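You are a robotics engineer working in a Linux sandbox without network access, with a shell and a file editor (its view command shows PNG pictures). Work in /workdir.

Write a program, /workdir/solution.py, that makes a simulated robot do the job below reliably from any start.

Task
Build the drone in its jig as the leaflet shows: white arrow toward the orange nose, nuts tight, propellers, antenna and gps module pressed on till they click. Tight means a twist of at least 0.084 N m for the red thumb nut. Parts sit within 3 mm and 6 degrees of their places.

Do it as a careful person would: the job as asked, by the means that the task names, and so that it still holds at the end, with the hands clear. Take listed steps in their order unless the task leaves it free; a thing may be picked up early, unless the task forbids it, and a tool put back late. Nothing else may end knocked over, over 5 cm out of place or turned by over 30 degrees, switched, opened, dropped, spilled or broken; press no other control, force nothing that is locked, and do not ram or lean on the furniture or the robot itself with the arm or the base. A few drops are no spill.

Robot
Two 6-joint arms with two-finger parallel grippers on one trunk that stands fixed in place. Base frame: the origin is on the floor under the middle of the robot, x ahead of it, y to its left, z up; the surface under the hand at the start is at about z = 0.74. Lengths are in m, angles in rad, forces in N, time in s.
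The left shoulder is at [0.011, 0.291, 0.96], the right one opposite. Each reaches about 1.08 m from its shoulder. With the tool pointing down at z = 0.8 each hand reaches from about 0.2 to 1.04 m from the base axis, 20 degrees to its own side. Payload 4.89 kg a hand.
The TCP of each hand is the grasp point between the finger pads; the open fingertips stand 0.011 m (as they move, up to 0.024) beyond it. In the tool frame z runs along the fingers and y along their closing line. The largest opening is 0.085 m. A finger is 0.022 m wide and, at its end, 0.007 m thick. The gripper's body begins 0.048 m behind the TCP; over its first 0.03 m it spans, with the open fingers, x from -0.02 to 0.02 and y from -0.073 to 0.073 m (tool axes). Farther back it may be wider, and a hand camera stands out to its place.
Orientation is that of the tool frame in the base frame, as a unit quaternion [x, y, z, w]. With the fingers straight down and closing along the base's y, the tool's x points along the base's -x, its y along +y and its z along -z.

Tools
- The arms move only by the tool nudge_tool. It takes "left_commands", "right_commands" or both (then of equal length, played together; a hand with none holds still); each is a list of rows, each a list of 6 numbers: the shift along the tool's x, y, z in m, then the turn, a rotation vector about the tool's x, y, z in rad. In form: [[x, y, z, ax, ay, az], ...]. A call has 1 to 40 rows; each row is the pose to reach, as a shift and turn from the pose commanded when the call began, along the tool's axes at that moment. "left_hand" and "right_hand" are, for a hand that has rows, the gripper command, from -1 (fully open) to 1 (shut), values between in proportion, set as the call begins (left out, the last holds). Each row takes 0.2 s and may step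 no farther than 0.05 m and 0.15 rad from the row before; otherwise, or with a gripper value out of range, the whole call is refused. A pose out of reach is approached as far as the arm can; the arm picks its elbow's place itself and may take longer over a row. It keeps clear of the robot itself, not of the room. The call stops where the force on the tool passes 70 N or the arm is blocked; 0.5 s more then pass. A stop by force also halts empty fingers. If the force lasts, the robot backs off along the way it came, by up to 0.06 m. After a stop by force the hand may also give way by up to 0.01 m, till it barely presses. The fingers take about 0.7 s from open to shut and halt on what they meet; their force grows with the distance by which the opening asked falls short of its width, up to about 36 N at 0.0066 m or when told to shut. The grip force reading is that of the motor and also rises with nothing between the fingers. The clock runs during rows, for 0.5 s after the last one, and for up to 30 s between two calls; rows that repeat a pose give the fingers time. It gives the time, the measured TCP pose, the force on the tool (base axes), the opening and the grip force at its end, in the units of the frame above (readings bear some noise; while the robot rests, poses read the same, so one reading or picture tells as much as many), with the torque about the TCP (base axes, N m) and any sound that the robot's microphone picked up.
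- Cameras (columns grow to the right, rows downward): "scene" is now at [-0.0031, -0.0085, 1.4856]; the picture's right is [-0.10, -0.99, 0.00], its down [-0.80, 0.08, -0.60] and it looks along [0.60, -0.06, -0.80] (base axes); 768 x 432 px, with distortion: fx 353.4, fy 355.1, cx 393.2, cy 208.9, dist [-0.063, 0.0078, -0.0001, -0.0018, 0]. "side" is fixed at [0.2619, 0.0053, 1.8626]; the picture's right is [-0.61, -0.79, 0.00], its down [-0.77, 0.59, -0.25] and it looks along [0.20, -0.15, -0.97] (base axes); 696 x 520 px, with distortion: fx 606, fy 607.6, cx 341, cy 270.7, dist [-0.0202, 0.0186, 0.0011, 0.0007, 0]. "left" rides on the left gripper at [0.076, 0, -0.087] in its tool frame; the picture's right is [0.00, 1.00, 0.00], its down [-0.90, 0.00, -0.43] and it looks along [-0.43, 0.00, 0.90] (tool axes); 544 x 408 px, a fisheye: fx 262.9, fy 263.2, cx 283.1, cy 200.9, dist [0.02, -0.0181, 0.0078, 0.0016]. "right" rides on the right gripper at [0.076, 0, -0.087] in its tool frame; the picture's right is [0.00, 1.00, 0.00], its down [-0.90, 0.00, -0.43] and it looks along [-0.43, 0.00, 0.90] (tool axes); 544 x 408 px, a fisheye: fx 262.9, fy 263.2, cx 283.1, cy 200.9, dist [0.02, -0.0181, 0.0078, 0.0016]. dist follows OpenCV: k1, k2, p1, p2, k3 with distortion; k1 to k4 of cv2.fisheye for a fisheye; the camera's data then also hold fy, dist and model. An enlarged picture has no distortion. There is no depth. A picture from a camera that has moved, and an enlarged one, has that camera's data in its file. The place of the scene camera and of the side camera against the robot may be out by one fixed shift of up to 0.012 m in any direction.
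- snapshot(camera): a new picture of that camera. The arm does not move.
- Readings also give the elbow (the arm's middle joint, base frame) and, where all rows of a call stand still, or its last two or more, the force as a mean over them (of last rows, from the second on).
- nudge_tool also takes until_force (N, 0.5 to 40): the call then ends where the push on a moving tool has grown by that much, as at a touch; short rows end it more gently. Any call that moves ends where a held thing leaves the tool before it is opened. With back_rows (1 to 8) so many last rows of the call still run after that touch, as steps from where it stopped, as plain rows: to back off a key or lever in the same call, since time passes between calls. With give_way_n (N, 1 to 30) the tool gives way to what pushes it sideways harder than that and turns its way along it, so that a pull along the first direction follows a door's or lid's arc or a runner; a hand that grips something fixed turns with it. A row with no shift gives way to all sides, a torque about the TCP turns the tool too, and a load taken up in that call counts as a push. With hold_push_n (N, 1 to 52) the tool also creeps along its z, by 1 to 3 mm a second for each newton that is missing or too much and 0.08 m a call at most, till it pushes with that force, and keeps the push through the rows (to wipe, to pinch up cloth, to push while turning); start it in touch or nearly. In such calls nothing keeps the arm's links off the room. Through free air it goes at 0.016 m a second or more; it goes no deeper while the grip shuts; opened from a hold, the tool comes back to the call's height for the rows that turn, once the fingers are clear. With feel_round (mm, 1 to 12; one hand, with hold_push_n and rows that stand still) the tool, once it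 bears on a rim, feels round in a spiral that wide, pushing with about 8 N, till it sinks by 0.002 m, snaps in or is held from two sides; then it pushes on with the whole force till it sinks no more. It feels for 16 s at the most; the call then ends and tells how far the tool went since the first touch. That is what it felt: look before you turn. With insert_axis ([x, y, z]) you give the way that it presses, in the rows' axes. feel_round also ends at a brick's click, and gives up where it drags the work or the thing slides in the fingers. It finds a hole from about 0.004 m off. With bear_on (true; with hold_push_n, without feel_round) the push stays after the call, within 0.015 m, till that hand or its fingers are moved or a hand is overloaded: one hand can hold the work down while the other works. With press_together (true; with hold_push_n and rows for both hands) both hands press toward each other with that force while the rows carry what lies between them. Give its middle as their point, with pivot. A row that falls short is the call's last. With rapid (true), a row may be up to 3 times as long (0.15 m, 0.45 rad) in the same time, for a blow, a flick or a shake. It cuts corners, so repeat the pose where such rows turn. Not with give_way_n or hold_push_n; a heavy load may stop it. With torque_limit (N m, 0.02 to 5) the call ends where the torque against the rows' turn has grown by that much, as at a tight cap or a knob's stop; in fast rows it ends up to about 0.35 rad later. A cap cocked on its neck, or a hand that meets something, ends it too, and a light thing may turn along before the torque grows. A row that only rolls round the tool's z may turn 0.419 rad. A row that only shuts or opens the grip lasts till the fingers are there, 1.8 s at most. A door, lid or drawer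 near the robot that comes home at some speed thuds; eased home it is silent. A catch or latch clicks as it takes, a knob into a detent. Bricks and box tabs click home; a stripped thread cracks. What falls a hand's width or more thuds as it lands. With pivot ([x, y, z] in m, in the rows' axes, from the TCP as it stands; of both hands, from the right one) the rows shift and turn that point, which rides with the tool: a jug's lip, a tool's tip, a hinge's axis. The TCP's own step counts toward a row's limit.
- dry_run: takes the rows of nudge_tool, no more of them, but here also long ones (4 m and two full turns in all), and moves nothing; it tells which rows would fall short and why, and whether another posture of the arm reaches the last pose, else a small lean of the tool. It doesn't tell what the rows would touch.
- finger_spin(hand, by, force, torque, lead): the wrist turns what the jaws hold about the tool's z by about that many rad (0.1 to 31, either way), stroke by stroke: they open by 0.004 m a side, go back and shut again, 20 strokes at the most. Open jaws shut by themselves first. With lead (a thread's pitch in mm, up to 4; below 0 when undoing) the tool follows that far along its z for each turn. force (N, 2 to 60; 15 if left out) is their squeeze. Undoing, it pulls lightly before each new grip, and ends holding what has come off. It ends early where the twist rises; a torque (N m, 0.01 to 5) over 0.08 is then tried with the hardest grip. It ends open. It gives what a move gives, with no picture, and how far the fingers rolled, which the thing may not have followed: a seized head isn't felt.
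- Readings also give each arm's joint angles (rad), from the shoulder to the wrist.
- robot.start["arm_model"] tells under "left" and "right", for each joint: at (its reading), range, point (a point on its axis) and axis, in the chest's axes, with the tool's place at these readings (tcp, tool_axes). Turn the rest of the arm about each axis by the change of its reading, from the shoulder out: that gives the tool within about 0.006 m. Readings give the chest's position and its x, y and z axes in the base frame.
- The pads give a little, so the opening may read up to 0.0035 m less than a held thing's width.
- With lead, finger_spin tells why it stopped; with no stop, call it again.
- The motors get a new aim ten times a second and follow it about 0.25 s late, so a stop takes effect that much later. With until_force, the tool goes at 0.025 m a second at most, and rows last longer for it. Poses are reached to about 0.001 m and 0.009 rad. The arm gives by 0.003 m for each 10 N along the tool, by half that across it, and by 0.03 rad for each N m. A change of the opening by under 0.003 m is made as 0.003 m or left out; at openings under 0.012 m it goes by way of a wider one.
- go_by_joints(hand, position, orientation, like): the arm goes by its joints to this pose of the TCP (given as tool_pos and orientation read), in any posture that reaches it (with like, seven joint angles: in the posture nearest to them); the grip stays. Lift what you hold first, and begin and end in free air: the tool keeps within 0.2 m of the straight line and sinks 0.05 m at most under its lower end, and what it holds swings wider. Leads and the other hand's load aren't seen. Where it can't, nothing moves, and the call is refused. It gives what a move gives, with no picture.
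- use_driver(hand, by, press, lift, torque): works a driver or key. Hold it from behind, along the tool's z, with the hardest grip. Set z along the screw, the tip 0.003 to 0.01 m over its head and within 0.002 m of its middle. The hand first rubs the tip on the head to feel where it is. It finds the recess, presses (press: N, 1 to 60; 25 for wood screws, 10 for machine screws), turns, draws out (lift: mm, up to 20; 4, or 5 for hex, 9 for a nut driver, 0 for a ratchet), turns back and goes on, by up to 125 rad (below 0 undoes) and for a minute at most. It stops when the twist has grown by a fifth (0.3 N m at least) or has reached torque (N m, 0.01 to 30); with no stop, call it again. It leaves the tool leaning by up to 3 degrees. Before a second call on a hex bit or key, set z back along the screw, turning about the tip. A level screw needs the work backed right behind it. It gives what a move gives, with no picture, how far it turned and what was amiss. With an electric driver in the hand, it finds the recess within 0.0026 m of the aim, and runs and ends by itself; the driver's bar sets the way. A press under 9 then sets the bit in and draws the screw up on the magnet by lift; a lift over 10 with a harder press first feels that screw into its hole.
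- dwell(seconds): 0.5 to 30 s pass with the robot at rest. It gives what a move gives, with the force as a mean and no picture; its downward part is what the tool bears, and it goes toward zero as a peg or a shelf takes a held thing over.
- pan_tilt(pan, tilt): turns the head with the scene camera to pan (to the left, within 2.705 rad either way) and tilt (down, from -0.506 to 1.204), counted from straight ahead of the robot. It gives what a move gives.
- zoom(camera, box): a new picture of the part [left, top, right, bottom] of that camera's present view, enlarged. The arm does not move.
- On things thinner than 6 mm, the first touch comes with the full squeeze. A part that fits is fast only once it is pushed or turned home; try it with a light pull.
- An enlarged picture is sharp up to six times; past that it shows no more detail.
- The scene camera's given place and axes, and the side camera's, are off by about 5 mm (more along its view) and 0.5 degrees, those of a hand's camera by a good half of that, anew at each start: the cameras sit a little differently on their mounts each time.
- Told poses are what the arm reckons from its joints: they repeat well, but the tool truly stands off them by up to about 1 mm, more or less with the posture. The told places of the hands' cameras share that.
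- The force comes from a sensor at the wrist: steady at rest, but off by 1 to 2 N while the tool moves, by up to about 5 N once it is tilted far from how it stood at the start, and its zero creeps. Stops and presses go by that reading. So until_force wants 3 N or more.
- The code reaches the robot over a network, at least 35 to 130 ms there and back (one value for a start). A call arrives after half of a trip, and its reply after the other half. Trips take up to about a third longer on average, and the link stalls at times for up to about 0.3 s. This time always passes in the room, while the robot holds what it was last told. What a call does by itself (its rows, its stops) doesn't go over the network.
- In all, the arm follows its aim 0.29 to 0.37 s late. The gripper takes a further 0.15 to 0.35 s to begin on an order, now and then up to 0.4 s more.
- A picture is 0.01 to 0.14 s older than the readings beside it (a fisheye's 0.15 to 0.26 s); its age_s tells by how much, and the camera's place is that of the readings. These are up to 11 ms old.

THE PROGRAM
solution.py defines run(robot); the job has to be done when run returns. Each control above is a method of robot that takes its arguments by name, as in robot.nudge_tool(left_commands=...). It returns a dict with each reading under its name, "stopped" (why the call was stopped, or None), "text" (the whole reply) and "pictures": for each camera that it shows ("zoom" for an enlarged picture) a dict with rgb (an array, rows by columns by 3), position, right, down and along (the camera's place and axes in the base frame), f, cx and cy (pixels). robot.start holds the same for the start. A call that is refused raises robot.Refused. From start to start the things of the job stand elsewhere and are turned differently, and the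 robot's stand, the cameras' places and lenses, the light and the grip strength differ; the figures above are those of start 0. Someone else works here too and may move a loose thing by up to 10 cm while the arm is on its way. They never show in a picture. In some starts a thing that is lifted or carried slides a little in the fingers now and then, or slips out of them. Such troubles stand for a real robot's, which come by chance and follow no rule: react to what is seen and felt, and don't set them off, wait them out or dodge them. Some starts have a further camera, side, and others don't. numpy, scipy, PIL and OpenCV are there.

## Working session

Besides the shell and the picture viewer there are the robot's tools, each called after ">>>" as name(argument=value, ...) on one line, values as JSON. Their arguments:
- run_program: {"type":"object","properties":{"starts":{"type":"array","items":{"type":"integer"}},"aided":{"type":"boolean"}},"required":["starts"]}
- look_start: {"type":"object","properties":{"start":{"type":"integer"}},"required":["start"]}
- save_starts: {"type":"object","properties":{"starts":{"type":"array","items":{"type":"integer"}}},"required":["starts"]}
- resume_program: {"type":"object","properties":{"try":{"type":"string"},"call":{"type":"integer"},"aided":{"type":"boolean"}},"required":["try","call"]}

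Start 0 reads:
clock: 0.0
left_tool_pos: [0.5963, 0.0713, 1.042]
left_orientation: [0.0, 1.0, 0.0, 0.0]
left_ft_force: [0.0, 0.0, 0.0]
left_wrist_torque: [0.0, 0.0, 0.0]
left_grip_width: 0.0851
left_grasp_force: 0.2
left_joint angles: [0.365, 0.339, 0.0, 1.429, 1.768, 1.571, 0.367]
left_elbow: [0.1891, 0.3629, 1.361]
right_tool_pos: [0.4966, -0.4027, 1.0351]
right_orientation: [-0.001, 1.0, -0.001, 0.0]
right_ft_force: [0.0, 0.0, 0.0]
right_wrist_torque: [0.0, 0.0, 0.0]
right_grip_width: 0.0851
right_grasp_force: 0.2
right_joint angles: [-0.271, -0.148, 0.0, 1.986, 1.838, 1.573, -0.272]
right_elbow: [0.0019, -0.3959, 1.38]
chest position: [0.0, 0.0001, 0.96]
chest axes: [[1.0, 0.0004, 0.0], [-0.0004, 1.0, 0.0], [0.0, 0.0, 1.0]]
head pan, tilt: [-0.103, 0.927]
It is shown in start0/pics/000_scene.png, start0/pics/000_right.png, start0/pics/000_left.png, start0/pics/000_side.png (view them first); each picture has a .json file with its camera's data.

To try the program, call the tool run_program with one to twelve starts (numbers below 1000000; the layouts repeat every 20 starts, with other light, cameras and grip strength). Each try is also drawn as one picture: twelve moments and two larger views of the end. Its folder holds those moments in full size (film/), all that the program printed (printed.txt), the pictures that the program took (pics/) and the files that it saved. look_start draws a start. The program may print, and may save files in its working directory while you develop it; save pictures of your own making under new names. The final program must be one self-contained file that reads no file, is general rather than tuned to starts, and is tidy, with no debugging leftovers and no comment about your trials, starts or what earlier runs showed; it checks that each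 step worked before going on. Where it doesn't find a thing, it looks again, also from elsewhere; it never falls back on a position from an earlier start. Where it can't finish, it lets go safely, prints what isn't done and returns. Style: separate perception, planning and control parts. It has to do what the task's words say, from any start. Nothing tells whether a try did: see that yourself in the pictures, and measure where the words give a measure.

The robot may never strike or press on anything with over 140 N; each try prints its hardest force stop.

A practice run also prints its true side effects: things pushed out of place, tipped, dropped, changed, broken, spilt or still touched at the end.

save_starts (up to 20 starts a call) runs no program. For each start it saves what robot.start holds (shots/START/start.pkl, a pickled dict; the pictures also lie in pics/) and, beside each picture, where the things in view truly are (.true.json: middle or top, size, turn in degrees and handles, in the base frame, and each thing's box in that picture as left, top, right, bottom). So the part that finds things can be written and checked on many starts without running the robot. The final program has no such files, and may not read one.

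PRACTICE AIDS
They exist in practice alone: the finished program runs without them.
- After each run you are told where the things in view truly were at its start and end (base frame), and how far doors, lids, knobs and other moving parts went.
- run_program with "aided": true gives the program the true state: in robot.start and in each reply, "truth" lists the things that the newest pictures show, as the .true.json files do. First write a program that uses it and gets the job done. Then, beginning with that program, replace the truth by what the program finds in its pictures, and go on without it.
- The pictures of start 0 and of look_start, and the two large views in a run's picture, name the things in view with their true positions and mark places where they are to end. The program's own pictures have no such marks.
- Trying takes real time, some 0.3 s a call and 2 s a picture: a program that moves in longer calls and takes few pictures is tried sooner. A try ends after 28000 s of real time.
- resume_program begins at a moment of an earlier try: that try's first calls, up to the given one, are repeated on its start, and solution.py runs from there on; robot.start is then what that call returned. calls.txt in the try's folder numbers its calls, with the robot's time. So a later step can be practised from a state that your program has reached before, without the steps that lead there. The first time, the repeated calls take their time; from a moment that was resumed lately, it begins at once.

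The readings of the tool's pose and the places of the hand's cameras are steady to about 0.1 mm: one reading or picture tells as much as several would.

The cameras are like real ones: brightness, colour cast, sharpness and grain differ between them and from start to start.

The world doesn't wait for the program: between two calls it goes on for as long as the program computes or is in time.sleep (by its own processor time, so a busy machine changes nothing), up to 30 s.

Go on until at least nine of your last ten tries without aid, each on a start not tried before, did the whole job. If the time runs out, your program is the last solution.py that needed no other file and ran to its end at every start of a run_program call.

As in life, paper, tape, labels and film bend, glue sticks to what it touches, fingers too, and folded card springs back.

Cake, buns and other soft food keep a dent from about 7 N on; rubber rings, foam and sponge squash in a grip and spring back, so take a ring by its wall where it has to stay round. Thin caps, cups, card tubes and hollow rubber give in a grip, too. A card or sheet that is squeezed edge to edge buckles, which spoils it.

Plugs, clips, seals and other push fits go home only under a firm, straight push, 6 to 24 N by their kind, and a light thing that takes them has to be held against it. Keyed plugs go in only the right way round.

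```bash
cd /workdir; ls -laR . | head -60; nproc; free -g; python3 -c "import cv2, numpy, scipy, sys; print(cv2.__version__, numpy.__version__, scipy.__version__, sys.version)"
```

```text
.:
total 16
drwxr-xr-x  4 agent agent 4096 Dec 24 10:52 .
drwxr-xr-x 22 root  root  4096 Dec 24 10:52 ..
drwxr-xr-x  2 agent agent 4096 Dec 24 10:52 pics
drwxr-xr-x  3 agent agent 4096 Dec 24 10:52 start0

./pics:
total 8
drwxr-xr-x 2 agent agent 4096 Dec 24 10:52 .
drwxr-xr-x 4 agent agent 4096 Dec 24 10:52 ..

./start0:
total 12
drwxr-xr-x 3 agent agent 4096 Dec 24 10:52 .
drwxr-xr-x 4 agent agent 4096 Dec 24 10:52 ..
drwxr-xr-x 2 agent agent 4096 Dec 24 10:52 pics

./start0/pics:
total 1684
drwxr-xr-x 2 agent agent   4096 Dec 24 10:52 .
drwxr-xr-x 3 agent agent   4096 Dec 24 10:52 ..
-rw-r--r-- 1 agent agent    264 Jan  1  1970 000_left.json
-rw-r--r-- 1 agent agent 308410 Jan  1  1970 000_left.png
-rw-r--r-- 1 agent agent    270 Jan  1  1970 000_right.json
-rw-r--r-- 1 agent agent 351568 Jan  1  1970 000_right.png
-rw-r--r-- 1 agent agent    278 Jan  1  1970 000_scene.json
-rw-r--r-- 1 agent agent 533966 Jan  1  1970 000_scene.png
-rw-r--r-- 1 agent agent    275 Jan  1  1970 000_side.json
-rw-r--r-- 1 agent agent 498863 Jan  1  1970 000_side.png
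2
               total        used        free      shared  buff/cache   available
Mem:               3           0           3           0           0           3
Swap:              0           0           0
4.12.0 2.3.5 1.16.1 3.13.15 (main, Aug  5 2026, 12:25:43) [GCC 15.3.0]
```

View /workdir/start0/pics/000_scene.png

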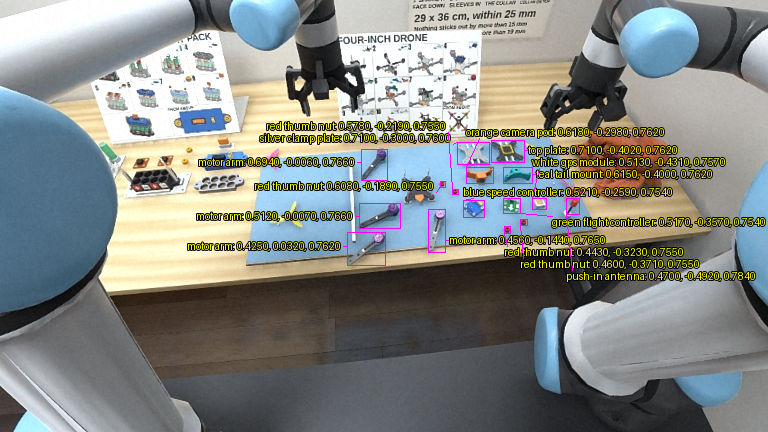

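View /workdir/start0/pics/000_right.png

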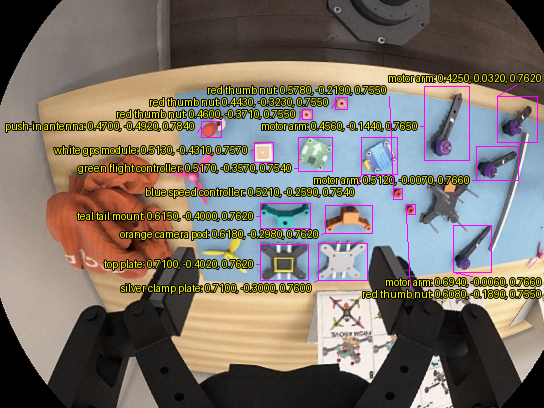

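View /workdir/start0/pics/000_left.png

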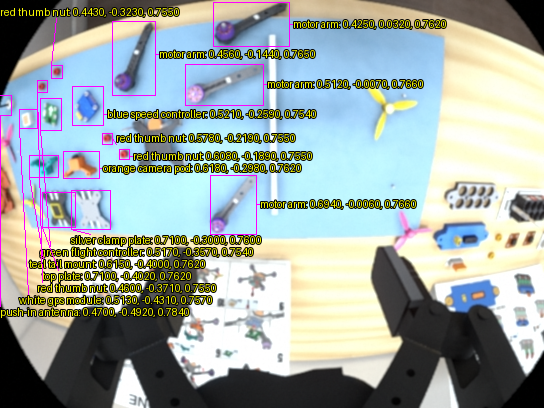

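View /workdir/start0/pics/000_side.png

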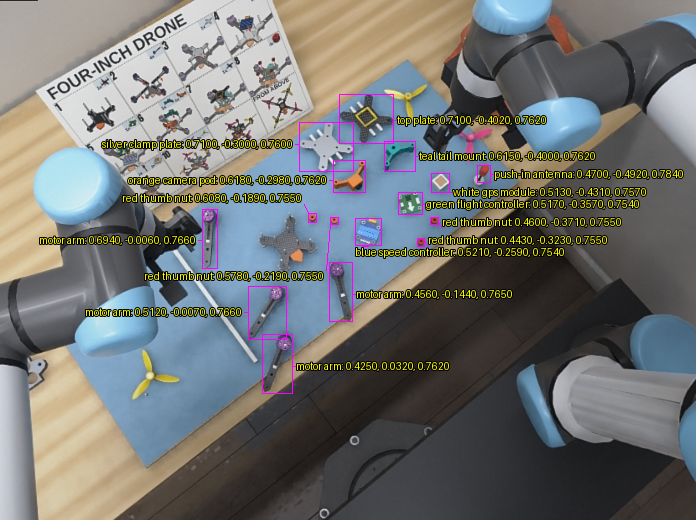

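>>> save_starts(starts=[0,1,2,3,4,5,6,7,8,9,10,11,12,13,14,15,16,17,18,19])

```text
shots/0: start.pkl, pics/000_scene.true.json, pics/000_right.true.json, pics/000_left.true.json, pics/000_side.true.json
shots/1: start.pkl, pics/000_scene.true.json, pics/000_right.true.json, pics/000_left.true.json, pics/000_side.true.json
shots/2: start.pkl, pics/000_scene.true.json, pics/000_right.true.json, pics/000_left.true.json, pics/000_side.true.json
shots/3: start.pkl, pics/000_scene.true.json, pics/000_right.true.json, pics/000_left.true.json, pics/000_side.true.json
shots/4: start.pkl, pics/000_scene.true.json, pics/000_right.true.json, pics/000_left.true.json, pics/000_side.true.json
shots/5: start.pkl, pics/000_scene.true.json, pics/000_right.true.json, pics/000_left.true.json, pics/000_side.true.json
shots/6: start.pkl, pics/000_scene.true.json, pics/000_right.true.json, pics/000_left.true.json, pics/000_side.true.json
shots/7: start.pkl, pics/000_scene.true.json, pics/000_right.true.json, pics/000_left.true.json, pics/000_side.true.json
shots/8: start.pkl, pics/000_scene.true.json, pics/000_right.true.json, pics/000_left.true.json, pics/000_side.true.json
shots/9: start.pkl, pics/000_scene.true.json, pics/000_right.true.json, pics/000_left.true.json, pics/000_side.true.json
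shots/10: start.pkl, pics/000_scene.true.json, pics/000_right.true.json, pics/000_left.true.json, pics/000_side.true.json
shots/11: start.pkl, pics/000_scene.true.json, pics/000_right.true.json, pics/000_left.true.json, pics/000_side.true.json
shots/12: start.pkl, pics/000_scene.true.json, pics/000_right.true.json, pics/000_left.true.json, pics/000_side.true.json
shots/13: start.pkl, pics/000_scene.true.json, pics/000_right.true.json, pics/000_left.true.json, pics/000_side.true.json
shots/14: start.pkl, pics/000_scene.true.json, pics/000_right.true.json, pics/000_left.true.json, pics/000_side.true.json
shots/15: start.pkl, pics/000_scene.true.json, pics/000_right.true.json, pics/000_left.true.json, pics/000_side.true.json
shots/16: start.pkl, pics/000_scene.true.json, pics/000_right.true.json, pics/000_left.true.json, pics/000_side.true.json
shots/17: start.pkl, pics/000_scene.true.json, pics/000_right.true.json, pics/000_left.true.json, pics/000_side.true.json
shots/18: start.pkl, pics/000_scene.true.json, pics/000_right.true.json, pics/000_left.true.json, pics/000_side.true.json
shots/19: start.pkl, pics/000_scene.true.json, pics/000_right.true.json, pics/000_left.true.json, pics/000_side.true.json
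```

```bash
cd /workdir; cat start0/pics/*.json; ls shots shots/0 shots/0/pics; cat shots/0/pics/*scene*.true.json
```

```text
{"position": [0.52, 0.0729, 1.1291], "right": [-0.0015, 1.0, 0.0005], "down": [0.902, 0.0011, 0.4316], "along": [0.4316, 0.001, -0.902], "f": 262.9, "cx": 283.1, "cy": 200.9, "fy": 263.2, "dist": [0.02, -0.0181, 0.0078, 0.0016], "model": "fisheye", "age_s": 0.244}{"position": [0.4197, -0.4018, 1.1222], "right": [-0.0016, 1.0, -0.0018], "down": [0.902, 0.0022, 0.4318], "along": [0.4318, -0.0009, -0.902], "f": 262.9, "cx": 283.1, "cy": 200.9, "fy": 263.2, "dist": [0.02, -0.0181, 0.0078, 0.0016], "model": "fisheye", "age_s": 0.199}{"position": [-0.0031, -0.0085, 1.4856], "right": [-0.1016, -0.9948, 0.0], "down": [-0.7954, 0.0812, -0.6007], "along": [0.5976, -0.061, -0.7995], "f": 353.4, "cx": 393.2, "cy": 208.9, "fy": 355.1, "dist": [-0.063, 0.0078, -0.0001, -0.0018, 0], "model": "radial", "age_s": 0.04}{"position": [0.2619, 0.0053, 1.8626], "right": [-0.6073, -0.7945, 0.0], "down": [-0.7686, 0.5875, -0.253], "along": [0.201, -0.1536, -0.9675], "f": 606.0, "cx": 341.0, "cy": 270.7, "fy": 607.6, "dist": [-0.0202, 0.0186, 0.0011, 0.0007, 0], "model": "radial", "age_s": 0.032}shots:
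0
1
10
11
12
13
14
15
16
17
18
19
2
3
4
5
6
7
8
9

shots/0:
pics
start.pkl

shots/0/pics:
000_left.json
000_left.png
000_left.true.json
000_right.json
000_right.png
000_right.true.json
000_scene.json
000_scene.png
000_scene.true.json
000_side.json
000_side.png
000_side.true.json
{"time_s": 0.0, "things": [{"name": "motor arm", "centre": [0.425, 0.032, 0.762], "size": [0.112, 0.026, 0.042], "yaw": -60.0, "tilt": 21, "foot_top_z": [0.725, 0.799], "box": [347, 232, 385, 265]}, {"name": "motor arm", "centre": [0.456, -0.144, 0.765], "size": [0.112, 0.026, 0.042], "yaw": -24.0, "tilt": 10, "foot_top_z": [0.734, 0.796], "box": [428, 209, 445, 252]}, {"name": "motor arm", "centre": [0.512, -0.007, 0.766], "size": [0.112, 0.026, 0.042], "yaw": -71.0, "tilt": 8, "foot_top_z": [0.737, 0.795], "box": [359, 203, 400, 228]}, {"name": "motor arm", "centre": [0.694, -0.006, 0.766], "size": [0.112, 0.026, 0.042], "yaw": -40.0, "tilt": 8, "foot_top_z": [0.737, 0.795], "box": [361, 149, 387, 180]}, {"name": "silver clamp plate", "centre": [0.71, -0.3, 0.76], "size": [0.08, 0.08, 0.002], "yaw": -90.0, "tilt": 0, "foot_top_z": [0.759, 0.761], "box": [457, 142, 489, 164]}, {"name": "blue speed controller", "centre": [0.521, -0.259, 0.754], "size": [0.042, 0.05, 0.009], "yaw": -147.0, "tilt": 0, "foot_top_z": [0.75, 0.759], "box": [463, 200, 484, 217]}, {"name": "green flight controller", "centre": [0.517, -0.357, 0.754], "size": [0.038, 0.038, 0.009], "yaw": -113.0, "tilt": 0, "foot_top_z": [0.75, 0.759], "box": [503, 198, 520, 213]}, {"name": "orange camera pod", "centre": [0.618, -0.298, 0.762], "size": [0.074, 0.041, 0.024], "yaw": -90.0, "tilt": 0, "foot_top_z": [0.75, 0.774], "box": [466, 167, 493, 183]}, {"name": "teal tail mount", "centre": [0.615, -0.4, 0.762], "size": [0.074, 0.033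, 0.024], "yaw": -90.0, "tilt": 0, "foot_top_z": [0.75, 0.774], "box": [503, 167, 532, 183]}, {"name": "top plate", "centre": [0.71, -0.402, 0.762], "size": [0.08, 0.08, 0.007], "yaw": -90.0, "tilt": 0, "foot_top_z": [0.759, 0.766], "box": [491, 140, 524, 162]}, {"name": "red thumb nut", "centre": [0.608, -0.189, 0.755], "size": [0.013, 0.013, 0.011], "yaw": -61.0, "tilt": 0, "foot_top_z": [0.75, 0.761], "box": [440, 181, 445, 187]}, {"name": "red thumb nut", "centre": [0.443, -0.323, 0.755], "size": [0.013, 0.013, 0.011], "yaw": -113.0, "tilt": 0, "foot_top_z": [0.75, 0.761], "box": [504, 226, 510, 233]}, {"name": "red thumb nut", "centre": [0.46, -0.371, 0.755], "size": [0.013, 0.013, 0.011], "yaw": -90.0, "tilt": 0, "foot_top_z": [0.75, 0.761], "box": [520, 219, 527, 225]}, {"name": "red thumb nut", "centre": [0.578, -0.219, 0.755], "size": [0.013, 0.013, 0.011], "yaw": 23.0, "tilt": 0, "foot_top_z": [0.75, 0.761], "box": [452, 189, 458, 194]}, {"name": "white gps module", "centre": [0.513, -0.431, 0.757], "size": [0.025, 0.025, 0.014], "yaw": -88.0, "tilt": 0, "foot_top_z": [0.75, 0.764], "box": [532, 198, 546, 209]}, {"name": "push-in antenna", "centre": [0.47, -0.492, 0.784], "size": [0.016, 0.016, 0.068], "yaw": -90.0, "tilt": 0, "foot_top_z": [0.75, 0.818], "box": [566, 198, 579, 214]}]}
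```

```bash
cd /workdir; python3 -c "
import pickle
d=pickle.load(open('shots/0/start.pkl','rb'))
for k,v in d.items():
    if k=='pictures':
        for c,p in v.items(): print(c,{a:(b.shape if a=='rgb' else b) for a,b in p.items()})
    else: print(k,v)
"
cat > solution.py <<'E'
def run(robot):
    for box in ([335,30,485,125],[335,40,410,85],[405,40,485,85],[335,75,410,125],[405,75,485,125]):
        r = robot.zoom(camera='scene', box=box)
    for box in ([30,0,320,200],[40,60,150,170],[130,20,240,130],[200,0,310,110],[200,60,320,160],[250,200,330,280],[290,90,400,180],[320,140,430,250], [400,110,510,220]):
        r = robot.zoom(camera='side', box=box)
    print(r['text'])
    print({k:v for k,v in r['pictures']['zoom'].items() if k!='rgb'}, r['pictures']['zoom']['rgb'].shape)
E
```

```text
stopped None
text clock: 0.0
left_tool_pos: [0.5963, 0.0713, 1.042]
left_orientation: [0.0, 1.0, 0.0, 0.0]
left_ft_force: [0.0, 0.0, 0.0]
left_wrist_torque: [0.0, 0.0, 0.0]
left_grip_width: 0.0851
left_grasp_force: 0.2
left_joint angles: [0.365, 0.339, 0.0, 1.429, 1.768, 1.571, 0.367]
left_elbow: [0.1891, 0.3629, 1.361]
right_tool_pos: [0.4966, -0.4027, 1.0351]
right_orientation: [-0.001, 1.0, -0.001, 0.0]
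right_ft_force: [0.0, 0.0, 0.0]
right_wrist_torque: [0.0, 0.0, 0.0]
right_grip_width: 0.0851
right_grasp_force: 0.2
right_joint angles: [-0.271, -0.148, 0.0, 1.986, 1.838, 1.573, -0.272]
right_elbow: [0.0019, -0.3959, 1.38]
chest position: [0.0, 0.0001, 0.96]
chest axes: [[1.0, 0.0004, 0.0], [-0.0004, 1.0, 0.0], [0.0, 0.0, 1.0]]
head pan, tilt: [-0.103, 0.927]
clock 0.0
left_tool_pos [0.5963, 0.0713, 1.042]
left_orientation [0.0, 1.0, 0.0, 0.0]
left_ft_force [0.0, 0.0, 0.0]
left_wrist_torque [0.0, 0.0, 0.0]
left_grip_width 0.0851
left_grasp_force 0.2
left_joint angles [0.365, 0.339, 0.0, 1.429, 1.768, 1.571, 0.367]
left_elbow [0.1891, 0.3629, 1.361]
right_tool_pos [0.4966, -0.4027, 1.0351]
right_orientation [-0.001, 1.0, -0.001, 0.0]
right_ft_force [0.0, 0.0, 0.0]
right_wrist_torque [0.0, 0.0, 0.0]
right_grip_width 0.0851
right_grasp_force 0.2
right_joint angles [-0.271, -0.148, 0.0, 1.986, 1.838, 1.573, -0.272]
right_elbow [0.0019, -0.3959, 1.38]
chest position [0.0, 0.0001, 0.96]
chest axes [[1.0, 0.0004, 0.0], [-0.0004, 1.0, 0.0], [0.0, 0.0, 1.0]]
head pan, tilt [-0.103, 0.927]
scene {'position': array([-0.0031, -0.0085,  1.4856]), 'right': array([-0.1016, -0.9948,  0.    ]), 'down': array([-0.7954,  0.0812, -0.6007]), 'along': array([ 0.5976, -0.061 , -0.7995]), 'f': 353.4, 'cx': 393.2, 'cy': 208.9, 'fy': 355.1, 'dist': array([-0.063 ,  0.0078, -0.0001, -0.0018,  0.    ]), 'model': 'radial', 'age_s': 0.04, 'rgb': (432, 768, 3)}
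right {'position': array([ 0.4197, -0.4018,  1.1222]), 'right': array([-0.0016,  1.    , -0.0018]), 'down': array([0.902 , 0.0022, 0.4318]), 'along': array([ 4.318e-01, -9.000e-04, -9.020e-01]), 'f': 262.9, 'cx': 283.1, 'cy': 200.9, 'fy': 263.2, 'dist': array([ 0.02  , -0.0181,  0.0078,  0.0016]), 'model': 'fisheye', 'age_s': 0.199, 'rgb': (408, 544, 3)}
left {'position': array([0.52  , 0.0729, 1.1291]), 'right': array([-1.5e-03,  1.0e+00,  5.0e-04]), 'down': array([0.902 , 0.0011, 0.4316]), 'along': array([ 0.4316,  0.001 , -0.902 ]), 'f': 262.9, 'cx': 283.1, 'cy': 200.9, 'fy': 263.2, 'dist': array([ 0.02  , -0.0181,  0.0078,  0.0016]), 'model': 'fisheye', 'age_s': 0.244, 'rgb': (408, 544, 3)}
side {'position': array([0.2619, 0.0053, 1.8626]), 'right': array([-0.6073, -0.7945,  0.    ]), 'down': array([-0.7686,  0.5875, -0.253 ]), 'along': array([ 0.201 , -0.1536, -0.9675]), 'f': 606.0, 'cx': 341.0, 'cy': 270.7, 'fy': 607.6, 'dist': array([-0.0202,  0.0186,  0.0011,  0.0007,  0.    ]), 'model': 'radial', 'age_s': 0.032, 'rgb': (520, 696, 3)}
arm_model {'left': {'at': [0.36547, 0.33859, 0.0, 1.42942, 1.76854, 1.57045, 0.36565], 'range': [[-2.96706, 2.96706], [-1.65806, 1.95477], [0.0, 0.0], [0.03491, 2.86234], [-1.15192, 4.76475], [-2.96706, 2.96706], [-3.05433, 3.05433]], 'point': [[0.06, 0.42, 0.0], [0.0107, 0.2911, 0.0], [0.0107, 0.2911, 0.0], [0.1893, 0.363, 0.4009], [0.5483, 0.2257, 0.3241], [0.503, 0.107, 0.3241], [0.5964, 0.0713, 0.2241]], 'axis': [[0.0, 0.0, -1.0], [0.3573, 0.934, 0.0], [0.0, 0.0, 0.0], [0.3573, 0.934, 0.0], [-0.3573, -0.934, 0.0], [0.934, -0.3573, 0.0005], [-0.0003, 0.0004, 1.0]], 'slides': [False, False, False, False, False, False, False], 'tcp': [0.5964, 0.0712, 0.0821], 'tool_axes': [[-1.0, -0.0003, -0.0003], [-0.0003, 1.0, -0.0004], [0.0003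, -0.0004, -1.0]]}, 'right': {'at': [-0.2714, -0.148, 0.0, 1.98531, 1.8387, 1.57307, -0.2721], 'range': [[-2.96706, 2.96706], [-1.65806, 1.95477], [0.0, 0.0], [0.03491, 2.86234], [-1.15192, 4.76475], [-2.96706, 2.96706], [-3.05433, 3.05433]], 'point': [[0.06, -0.42, 0.0], [0.097, -0.2871, 0.0], [0.097, -0.2871, 0.0], [0.0015, -0.3965, 0.4204], [0.3658, -0.4978, 0.3171], [0.3999, -0.3755, 0.3171], [0.4963, -0.4025, 0.2172]], 'axis': [[0.0, 0.0, 1.0], [0.268, 0.9634, 0.0], [0.0, 0.0, 0.0], [0.268, 0.9634, 0.0], [-0.268, -0.9634, 0.0], [-0.9634, 0.268, -0.0012], [0.0005, -0.0026, -1.0]], 'slides': [False, False, False, False, False, False, False], 'tcp': [0.4963, -0.4029, 0.0752], 'tool_axes': [[-1.0, -0.0007, -0.0005], [-0.0007, 1.0, -0.0026], [0.0005, -0.0026, -1.0]]}}
```

>>> run_program(starts=[0], aided=true)

```text
start 0: the program ran to its end; ended at 1 s after 14 calls; force stops 0; side effects: none; picture: runs/002_start0/film.png
truly, at the start (base frame, m): motor arm middle [0.425, 0.032, 0.762], turned -60.0 degrees; motor arm middle [0.456, -0.144, 0.765], turned -24.0 degrees; motor arm middle [0.512, -0.007, 0.766], turned -71.0 degrees; motor arm middle [0.694, -0.006, 0.766], turned -40.0 degrees; silver clamp plate middle [0.71, -0.3, 0.76], turned -90.0 degrees; blue speed controller middle [0.521, -0.259, 0.754], turned -147.0 degrees; green flight controller middle [0.517, -0.357, 0.754], turned -113.0 degrees; orange camera pod middle [0.618, -0.298, 0.762], turned -90.0 degrees; teal tail mount middle [0.615, -0.4, 0.762], turned -90.0 degrees; top plate middle [0.71, -0.402, 0.762], turned -90.0 degrees; red thumb nut middle [0.608, -0.189, 0.755], turned -61.0 degrees; red thumb nut middle [0.443, -0.323, 0.755], turned -113.0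 degrees; red thumb nut middle [0.46, -0.371, 0.755], turned -90.0 degrees; red thumb nut middle [0.578, -0.219, 0.755], turned 23.0 degrees; white gps module middle [0.513, -0.431, 0.757], turned -88.0 degrees; push-in antenna middle [0.47, -0.492, 0.784], turned -90.0 degrees
truly, at the end (base frame, m): motor arm middle [0.425, 0.032, 0.762], turned -60.0 degrees; motor arm middle [0.456, -0.144, 0.765], turned -24.0 degrees; motor arm middle [0.512, -0.007, 0.766], turned -71.0 degrees; motor arm middle [0.694, -0.006, 0.766], turned -40.0 degrees; silver clamp plate middle [0.71, -0.3, 0.76], turned -90.0 degrees; blue speed controller middle [0.521, -0.259, 0.754], turned -147.0 degrees; green flight controller middle [0.517, -0.357, 0.754], turned -113.0 degrees; orange camera pod middle [0.618, -0.298, 0.762], turned -90.0 degrees; teal tail mount middle [0.615, -0.4, 0.762], turned -90.0 degrees; top plate middle [0.71, -0.402, 0.762], turned -90.0 degrees; red thumb nut middle [0.608, -0.189, 0.755], turned -61.0 degrees; red thumb nut middle [0.443, -0.323, 0.755], turned -113.0 degrees; red thumb nut middle [0.46, -0.371, 0.755], turned -90.0 degrees; red thumb nut middle [0.578, -0.219, 0.755], turned 23.0 degrees; white gps module middle [0.513, -0.431, 0.757], turned -88.0 degrees; push-in antenna middle [0.47, -0.492, 0.784], turned -90.0 degrees
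4.69 times; it has an f, cx and cy of its own
{'position': array([0.2619, 0.0053, 1.8626]), 'right': array([-0.6073, -0.7945,  0.    ]), 'down': array([-0.7686,  0.5875, -0.253 ]), 'along': array([ 0.201 , -0.1536, -0.9675]), 'f': 2843.4, 'cx': -187.8, 'cy': 754.4, 'age_s': 0.048} (517, 696, 3)
```

```bash
cd /workdir; ls -R runs | head -70; cat runs/002_start0/calls.txt; cat runs/002_start0/printed.txt
```

```text
runs:
002_start0

runs/002_start0:
calls.txt
film
film.png
pics
printed.txt
solution.py

runs/002_start0/film:
00_0s.png
01_0s.png
02_0s.png
03_0s.png
04_0s.png
05_0s.png
06_1s.png
07_1s.png
08_1s.png
09_1s.png
10_1s.png
11_1s.png

runs/002_start0/pics:
000_left.json
000_left.png
000_right.json
000_right.png
000_scene.json
000_scene.png
000_side.json
000_side.png
001_zoom.json
001_zoom.png
002_zoom.json
002_zoom.png
003_zoom.json
003_zoom.png
004_zoom.json
004_zoom.png
005_zoom.json
005_zoom.png
006_zoom.json
006_zoom.png
007_zoom.json
007_zoom.png
008_zoom.json
008_zoom.png
009_zoom.json
009_zoom.png
010_zoom.json
010_zoom.png
011_zoom.json
011_zoom.png
012_zoom.json
012_zoom.png
013_zoom.json
013_zoom.png
014_zoom.json
014_zoom.png
1 0.1 s zoom
2 0.2 s zoom
3 0.2 s zoom
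4 0.3 s zoom
5 0.4 s zoom
6 0.5 s zoom
7 0.6 s zoom
8 0.7 s zoom
9 0.8 s zoom
10 0.9 s zoom
11 0.9 s zoom
12 1.0 s zoom
13 1.1 s zoom
14 1.2 s zoom
4.69 times; it has an f, cx and cy of its own
{'position': array([0.2619, 0.0053, 1.8626]), 'right': array([-0.6073, -0.7945,  0.    ]), 'down': array([-0.7686,  0.5875, -0.253 ]), 'along': array([ 0.201 , -0.1536, -0.9675]), 'f': 2843.4, 'cx': -187.8, 'cy': 754.4, 'age_s': 0.048} (517, 696, 3)
```

View /workdir/runs/002_start0/film.png

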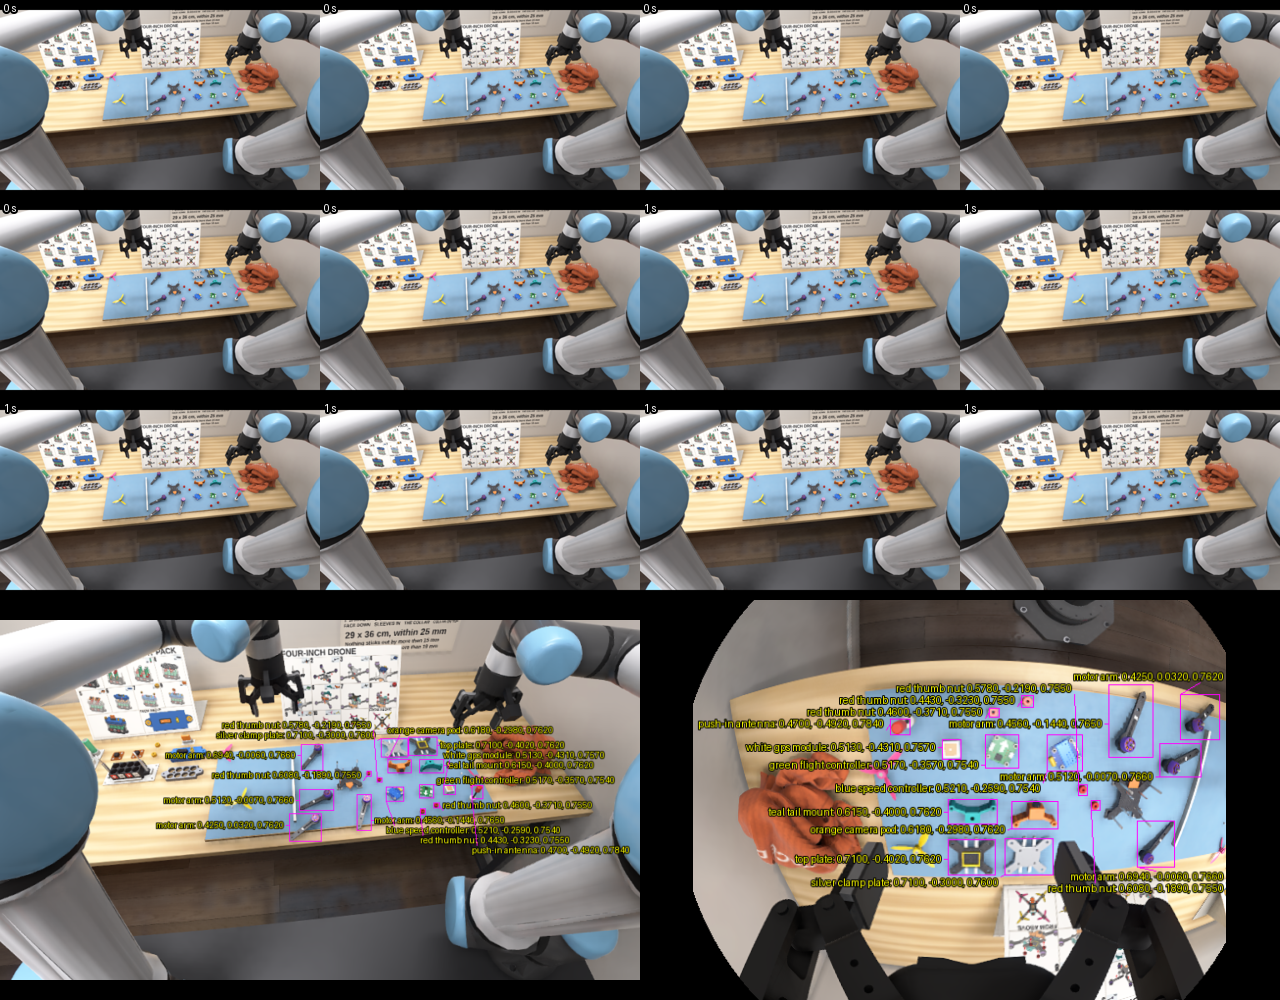

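View /workdir/runs/002_start0/pics/001_zoom.png

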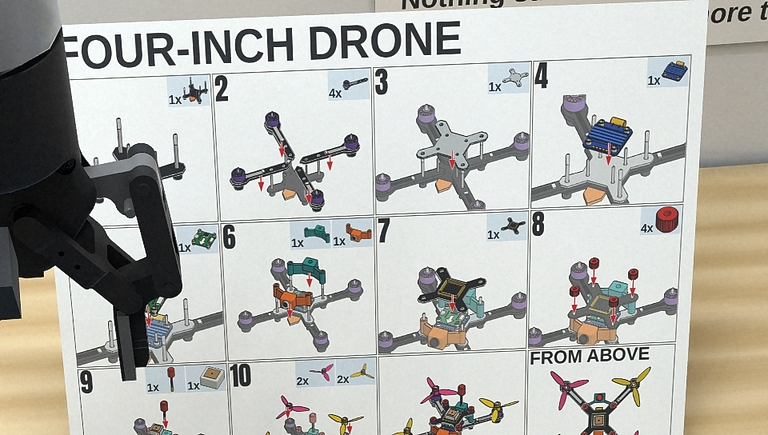

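View /workdir/runs/002_start0/pics/006_zoom.png

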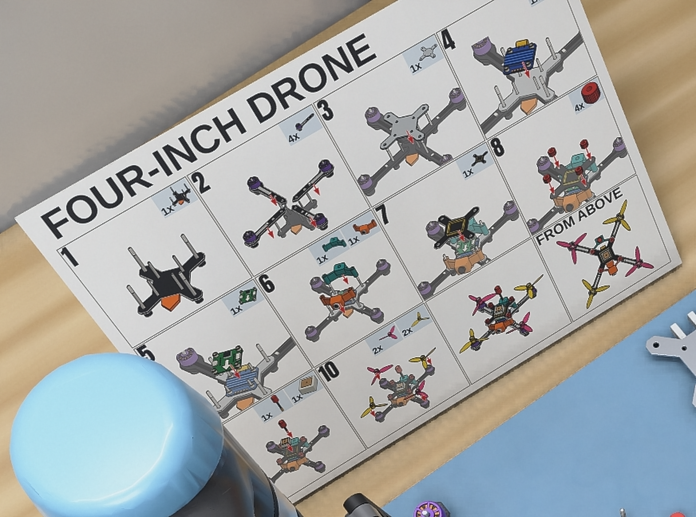

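View /workdir/runs/002_start0/pics/011_zoom.png

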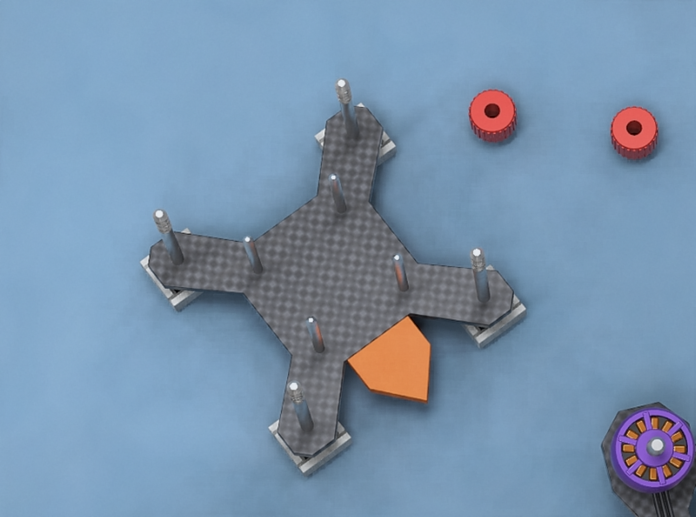

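View /workdir/runs/002_start0/pics/012_zoom.png

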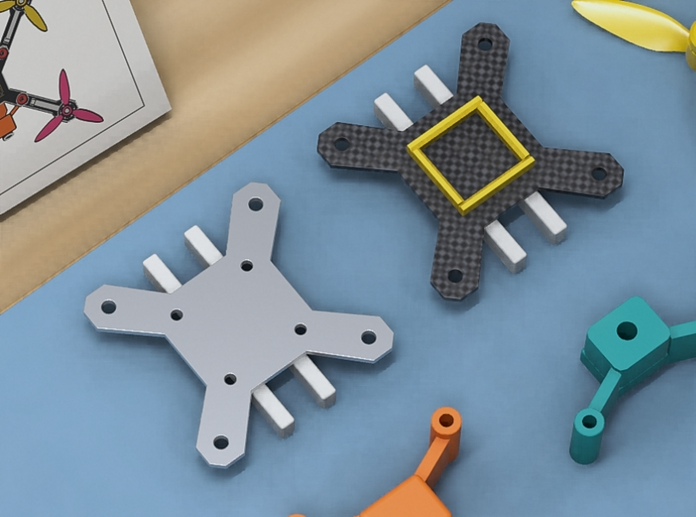

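```bash
cd /workdir; cat > mont.py <<'E'
import sys, cv2, numpy as np
def mont(files, out, cols=2, scale=1.0, label=True):
    ims=[cv2.imread(f) if isinstance(f,str) else f for f in files]
    ims=[cv2.resize(i,None,fx=scale,fy=scale,interpolation=cv2.INTER_AREA if scale<1 else cv2.INTER_CUBIC) for i in ims]
    h=max(i.shape[0] for i in ims); w=max(i.shape[1] for i in ims)
    rows=(len(ims)+cols-1)//cols
    M=np.zeros((rows*h,cols*w,3),np.uint8)
    for k,i in enumerate(ims):
        i=i.copy()
        if label:
            t=files[k].replace('/pics','').replace('.png','')[-22:] if isinstance(files[k],str) else str(k)
            cv2.putText(i,t,(3,14),0,0.45,(0,0,0),3); cv2.putText(i,t,(3,14),0,0.45,(255,255,255),1)
        M[k//cols*h:k//cols*h+i.shape[0],k%cols*w:k%cols*w+i.shape[1]]=i
    cv2.imwrite(out,M)
if __name__=='__main__':
    mont(sys.argv[4:],sys.argv[1],int(sys.argv[2]),float(sys.argv[3]))
E
python3 mont.py /tmp/a.png 2 1 runs/002_start0/pics/{013,014}_zoom.png
python3 mont.py /tmp/b.png 2 1 shots/{1,2,3,4,5,6}/pics/000_scene.png
python3 - <<'E'
import pickle,json
for s in range(20):
    d=pickle.load(open(f'shots/{s}/start.pkl','rb'))
    print(s,d['left_tool_pos'],d['right_tool_pos'],d['chest position'],d['head pan, tilt'],[ (c,p['rgb'].shape[:2],p['f'],p.get('model')) for c,p in d['pictures'].items()], d['pictures']['side']['position'] if 'side' in d['pictures'] else None)
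E
```

```text
0 [0.5963, 0.0713, 1.042] [0.4966, -0.4027, 1.0351] [0.0, 0.0001, 0.96] [-0.103, 0.927] [('scene', (432, 768), 353.4, 'radial'), ('right', (408, 544), 262.9, 'fisheye'), ('left', (408, 544), 262.9, 'fisheye'), ('side', (520, 696), 606.0, 'radial')] [0.2619 0.0053 1.8626]
1 [0.649, 0.1951, 1.064] [0.6581, -0.4682, 1.04] [0.0001, -0.0, 0.96] [-0.106, 0.78] [('scene', (432, 768), 385.2, 'radial'), ('right', (408, 544), 262.9, 'fisheye'), ('left', (408, 544), 262.9, 'fisheye'), ('side', (520, 696), 598.5, 'radial')] [ 0.3996 -0.2423  1.8381]
2 [0.533, 0.3338, 1.0631] [0.5487, -0.1145, 1.0934] [-0.0, -0.0002, 0.9599] [0.051, 0.853] [('scene', (432, 768), 307.1, 'radial'), ('right', (408, 544), 262.9, 'fisheye'), ('left', (408, 544), 262.9, 'fisheye'), ('side', (520, 696), 583.2, 'radial')] [0.447  0.2939 1.8371]
3 [0.5436, 0.137, 1.0267] [0.6063, -0.3325, 1.0733] [0.0, 0.0, 0.9601] [-0.115, 0.838] [('scene', (432, 768), 353.0, 'radial'), ('right', (408, 544), 262.9, 'fisheye'), ('left', (408, 544), 262.9, 'fisheye'), ('side', (520, 696), 601.1, 'radial')] [0.3696 0.0578 1.8975]
4 [0.6466, 0.2508, 1.0326] [0.5877, -0.2272, 1.0121] [-0.0001, 0.0, 0.9601] [-0.105, 0.764] [('scene', (432, 768), 356.6, 'radial'), ('right', (408, 544), 262.9, 'fisheye'), ('left', (408, 544), 262.9, 'fisheye'), ('side', (520, 696), 617.4, 'radial')] [0.5113 0.1232 1.8503]
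5 [0.6465, 0.3809, 1.0253] [0.681, -0.1852, 1.0082] [-0.0002, 0.0001, 0.9599] [0.162, 0.841] [('scene', (432, 768), 316.5, 'radial'), ('right', (408, 544), 262.9, 'fisheye'), ('left', (408, 544), 262.9, 'fisheye'), ('side', (520, 696), 585.5, 'radial')] [0.3221 0.2423 1.8532]
6 [0.5772, 0.2799, 1.0731] [0.5922, -0.2304, 1.0874] [-0.0001, 0.0, 0.9601] [-0.031, 0.855] [('scene', (432, 768), 367.6, 'radial'), ('right', (408, 544), 262.9, 'fisheye'), ('left', (408, 544), 262.9, 'fisheye'), ('side', (520, 696), 657.4, 'radial')] [0.3331 0.0856 1.8904]
7 [0.6385, 0.3791, 1.0162] [0.615, -0.1587, 1.0118] [-0.0, -0.0, 0.9599] [0.087, 0.824] [('scene', (432, 768), 308.1, 'radial'), ('right', (408, 544), 262.9, 'fisheye'), ('left', (408, 544), 262.9, 'fisheye'), ('side', (520, 696), 583.8, 'radial')] [ 0.536  -0.2158  1.8858]
8 [0.488, 0.2753, 1.0878] [0.67, -0.2915, 1.0145] [-0.0001, -0.0, 0.9601] [-0.072, 0.78] [('scene', (432, 768), 377.3, 'radial'), ('right', (408, 544), 262.9, 'fisheye'), ('left', (408, 544), 262.9, 'fisheye'), ('side', (520, 696), 655.9, 'radial')] [0.5118 0.0402 1.8576]
9 [0.5594, 0.3361, 1.0057] [0.5827, -0.1385, 1.0915] [0.0, -0.0002, 0.9599] [-0.014, 0.77] [('scene', (432, 768), 343.5, 'radial'), ('right', (408, 544), 262.9, 'fisheye'), ('left', (408, 544), 262.9, 'fisheye'), ('side', (520, 696), 663.9, 'radial')] [ 0.5459 -0.1359  1.8342]
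10 [0.6282, 0.1712, 1.0385] [0.5461, -0.293, 1.0412] [-0.0, 0.0, 0.9597] [-0.117, 0.85] [('scene', (432, 768), 394.1, 'radial'), ('right', (408, 544), 262.9, 'fisheye'), ('left', (408, 544), 262.9, 'fisheye'), ('side', (520, 696), 549.0, 'radial')] [ 0.4505 -0.1732  1.8709]
11 [0.5291, 0.1843, 1.0977] [0.6402, -0.2674, 1.1011] [-0.0002, 0.0001, 0.9601] [0.044, 0.794] [('scene', (432, 768), 333.6, 'radial'), ('right', (408, 544), 262.9, 'fisheye'), ('left', (408, 544), 262.9, 'fisheye'), ('side', (520, 696), 532.9, 'radial')] [0.4681 0.2628 1.8722]
12 [0.635, 0.2918, 1.0036] [0.6583, -0.2908, 1.075] [-0.0001, -0.0001, 0.96] [0.0, 0.775] [('scene', (432, 768), 349.6, 'radial'), ('right', (408, 544), 262.9, 'fisheye'), ('left', (408, 544), 262.9, 'fisheye'), ('side', (520, 696), 638.8, 'radial')] [ 0.3581 -0.003   1.8234]
13 [0.5801, 0.149, 1.0182] [0.5404, -0.301, 1.0773] [0.0002, 0.0001, 0.9599] [-0.133, 0.897] [('scene', (432, 768), 381.5, 'radial'), ('right', (408, 544), 262.9, 'fisheye'), ('left', (408, 544), 262.9, 'fisheye'), ('side', (520, 696), 475.3, 'radial')] [ 0.7541 -0.195   1.9216]
14 [0.662, 0.3748, 1.0695] [0.5687, -0.2309, 1.0263] [-0.0001, -0.0, 0.9601] [-0.03, 0.782] [('scene', (432, 768), 312.2, 'radial'), ('right', (408, 544), 262.9, 'fisheye'), ('left', (408, 544), 262.9, 'fisheye'), ('side', (520, 696), 667.9, 'radial')] [ 0.6523 -0.0735  1.9   ]
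15 [0.6086, 0.3763, 1.0995] [0.605, -0.2322, 1.0786] [-0.0, -0.0, 0.9601] [0.054, 0.808] [('scene', (432, 768), 332.2, 'radial'), ('right', (408, 544), 262.9, 'fisheye'), ('left', (408, 544), 262.9, 'fisheye'), ('side', (520, 696), 575.5, 'radial')] [0.5071 0.1835 1.8851]
16 [0.6634, 0.2341, 1.0638] [0.6217, -0.377, 1.0756] [-0.0, 0.0001, 0.96] [-0.059, 0.894] [('scene', (432, 768), 338.6, 'radial'), ('right', (408, 544), 262.9, 'fisheye'), ('left', (408, 544), 262.9, 'fisheye'), ('side', (520, 696), 698.9, 'radial')] [ 0.6681 -0.1332  2.2159]
17 [0.551, 0.1027, 1.0699] [0.6198, -0.3315, 1.0667] [0.0, -0.0, 0.96] [-0.056, 0.822] [('scene', (432, 768), 379.6, 'radial'), ('right', (408, 544), 262.9, 'fisheye'), ('left', (408, 544), 262.9, 'fisheye'), ('side', (520, 696), 614.3, 'radial')] [0.4391 0.0966 1.9196]
18 [0.6631, 0.3172, 1.0844] [0.518, -0.2142, 1.0253] [-0.0001, 0.0001, 0.9601] [-0.026, 0.824] [('scene', (432, 768), 404.5, 'radial'), ('right', (408, 544), 262.9, 'fisheye'), ('left', (408, 544), 262.9, 'fisheye'), ('side', (520, 696), 692.0, 'radial')] [0.4383 0.0537 1.8567]
19 [0.5709, 0.1653, 1.0431] [0.6956, -0.3824, 0.9966] [0.0, -0.0002, 0.96] [-0.038, 0.857] [('scene', (432, 768), 321.8, 'radial'), ('right', (408, 544), 262.9, 'fisheye'), ('left', (408, 544), 262.9, 'fisheye'), ('side', (520, 696), 698.9, 'radial')] [0.2541 0.1612 1.7975]
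```

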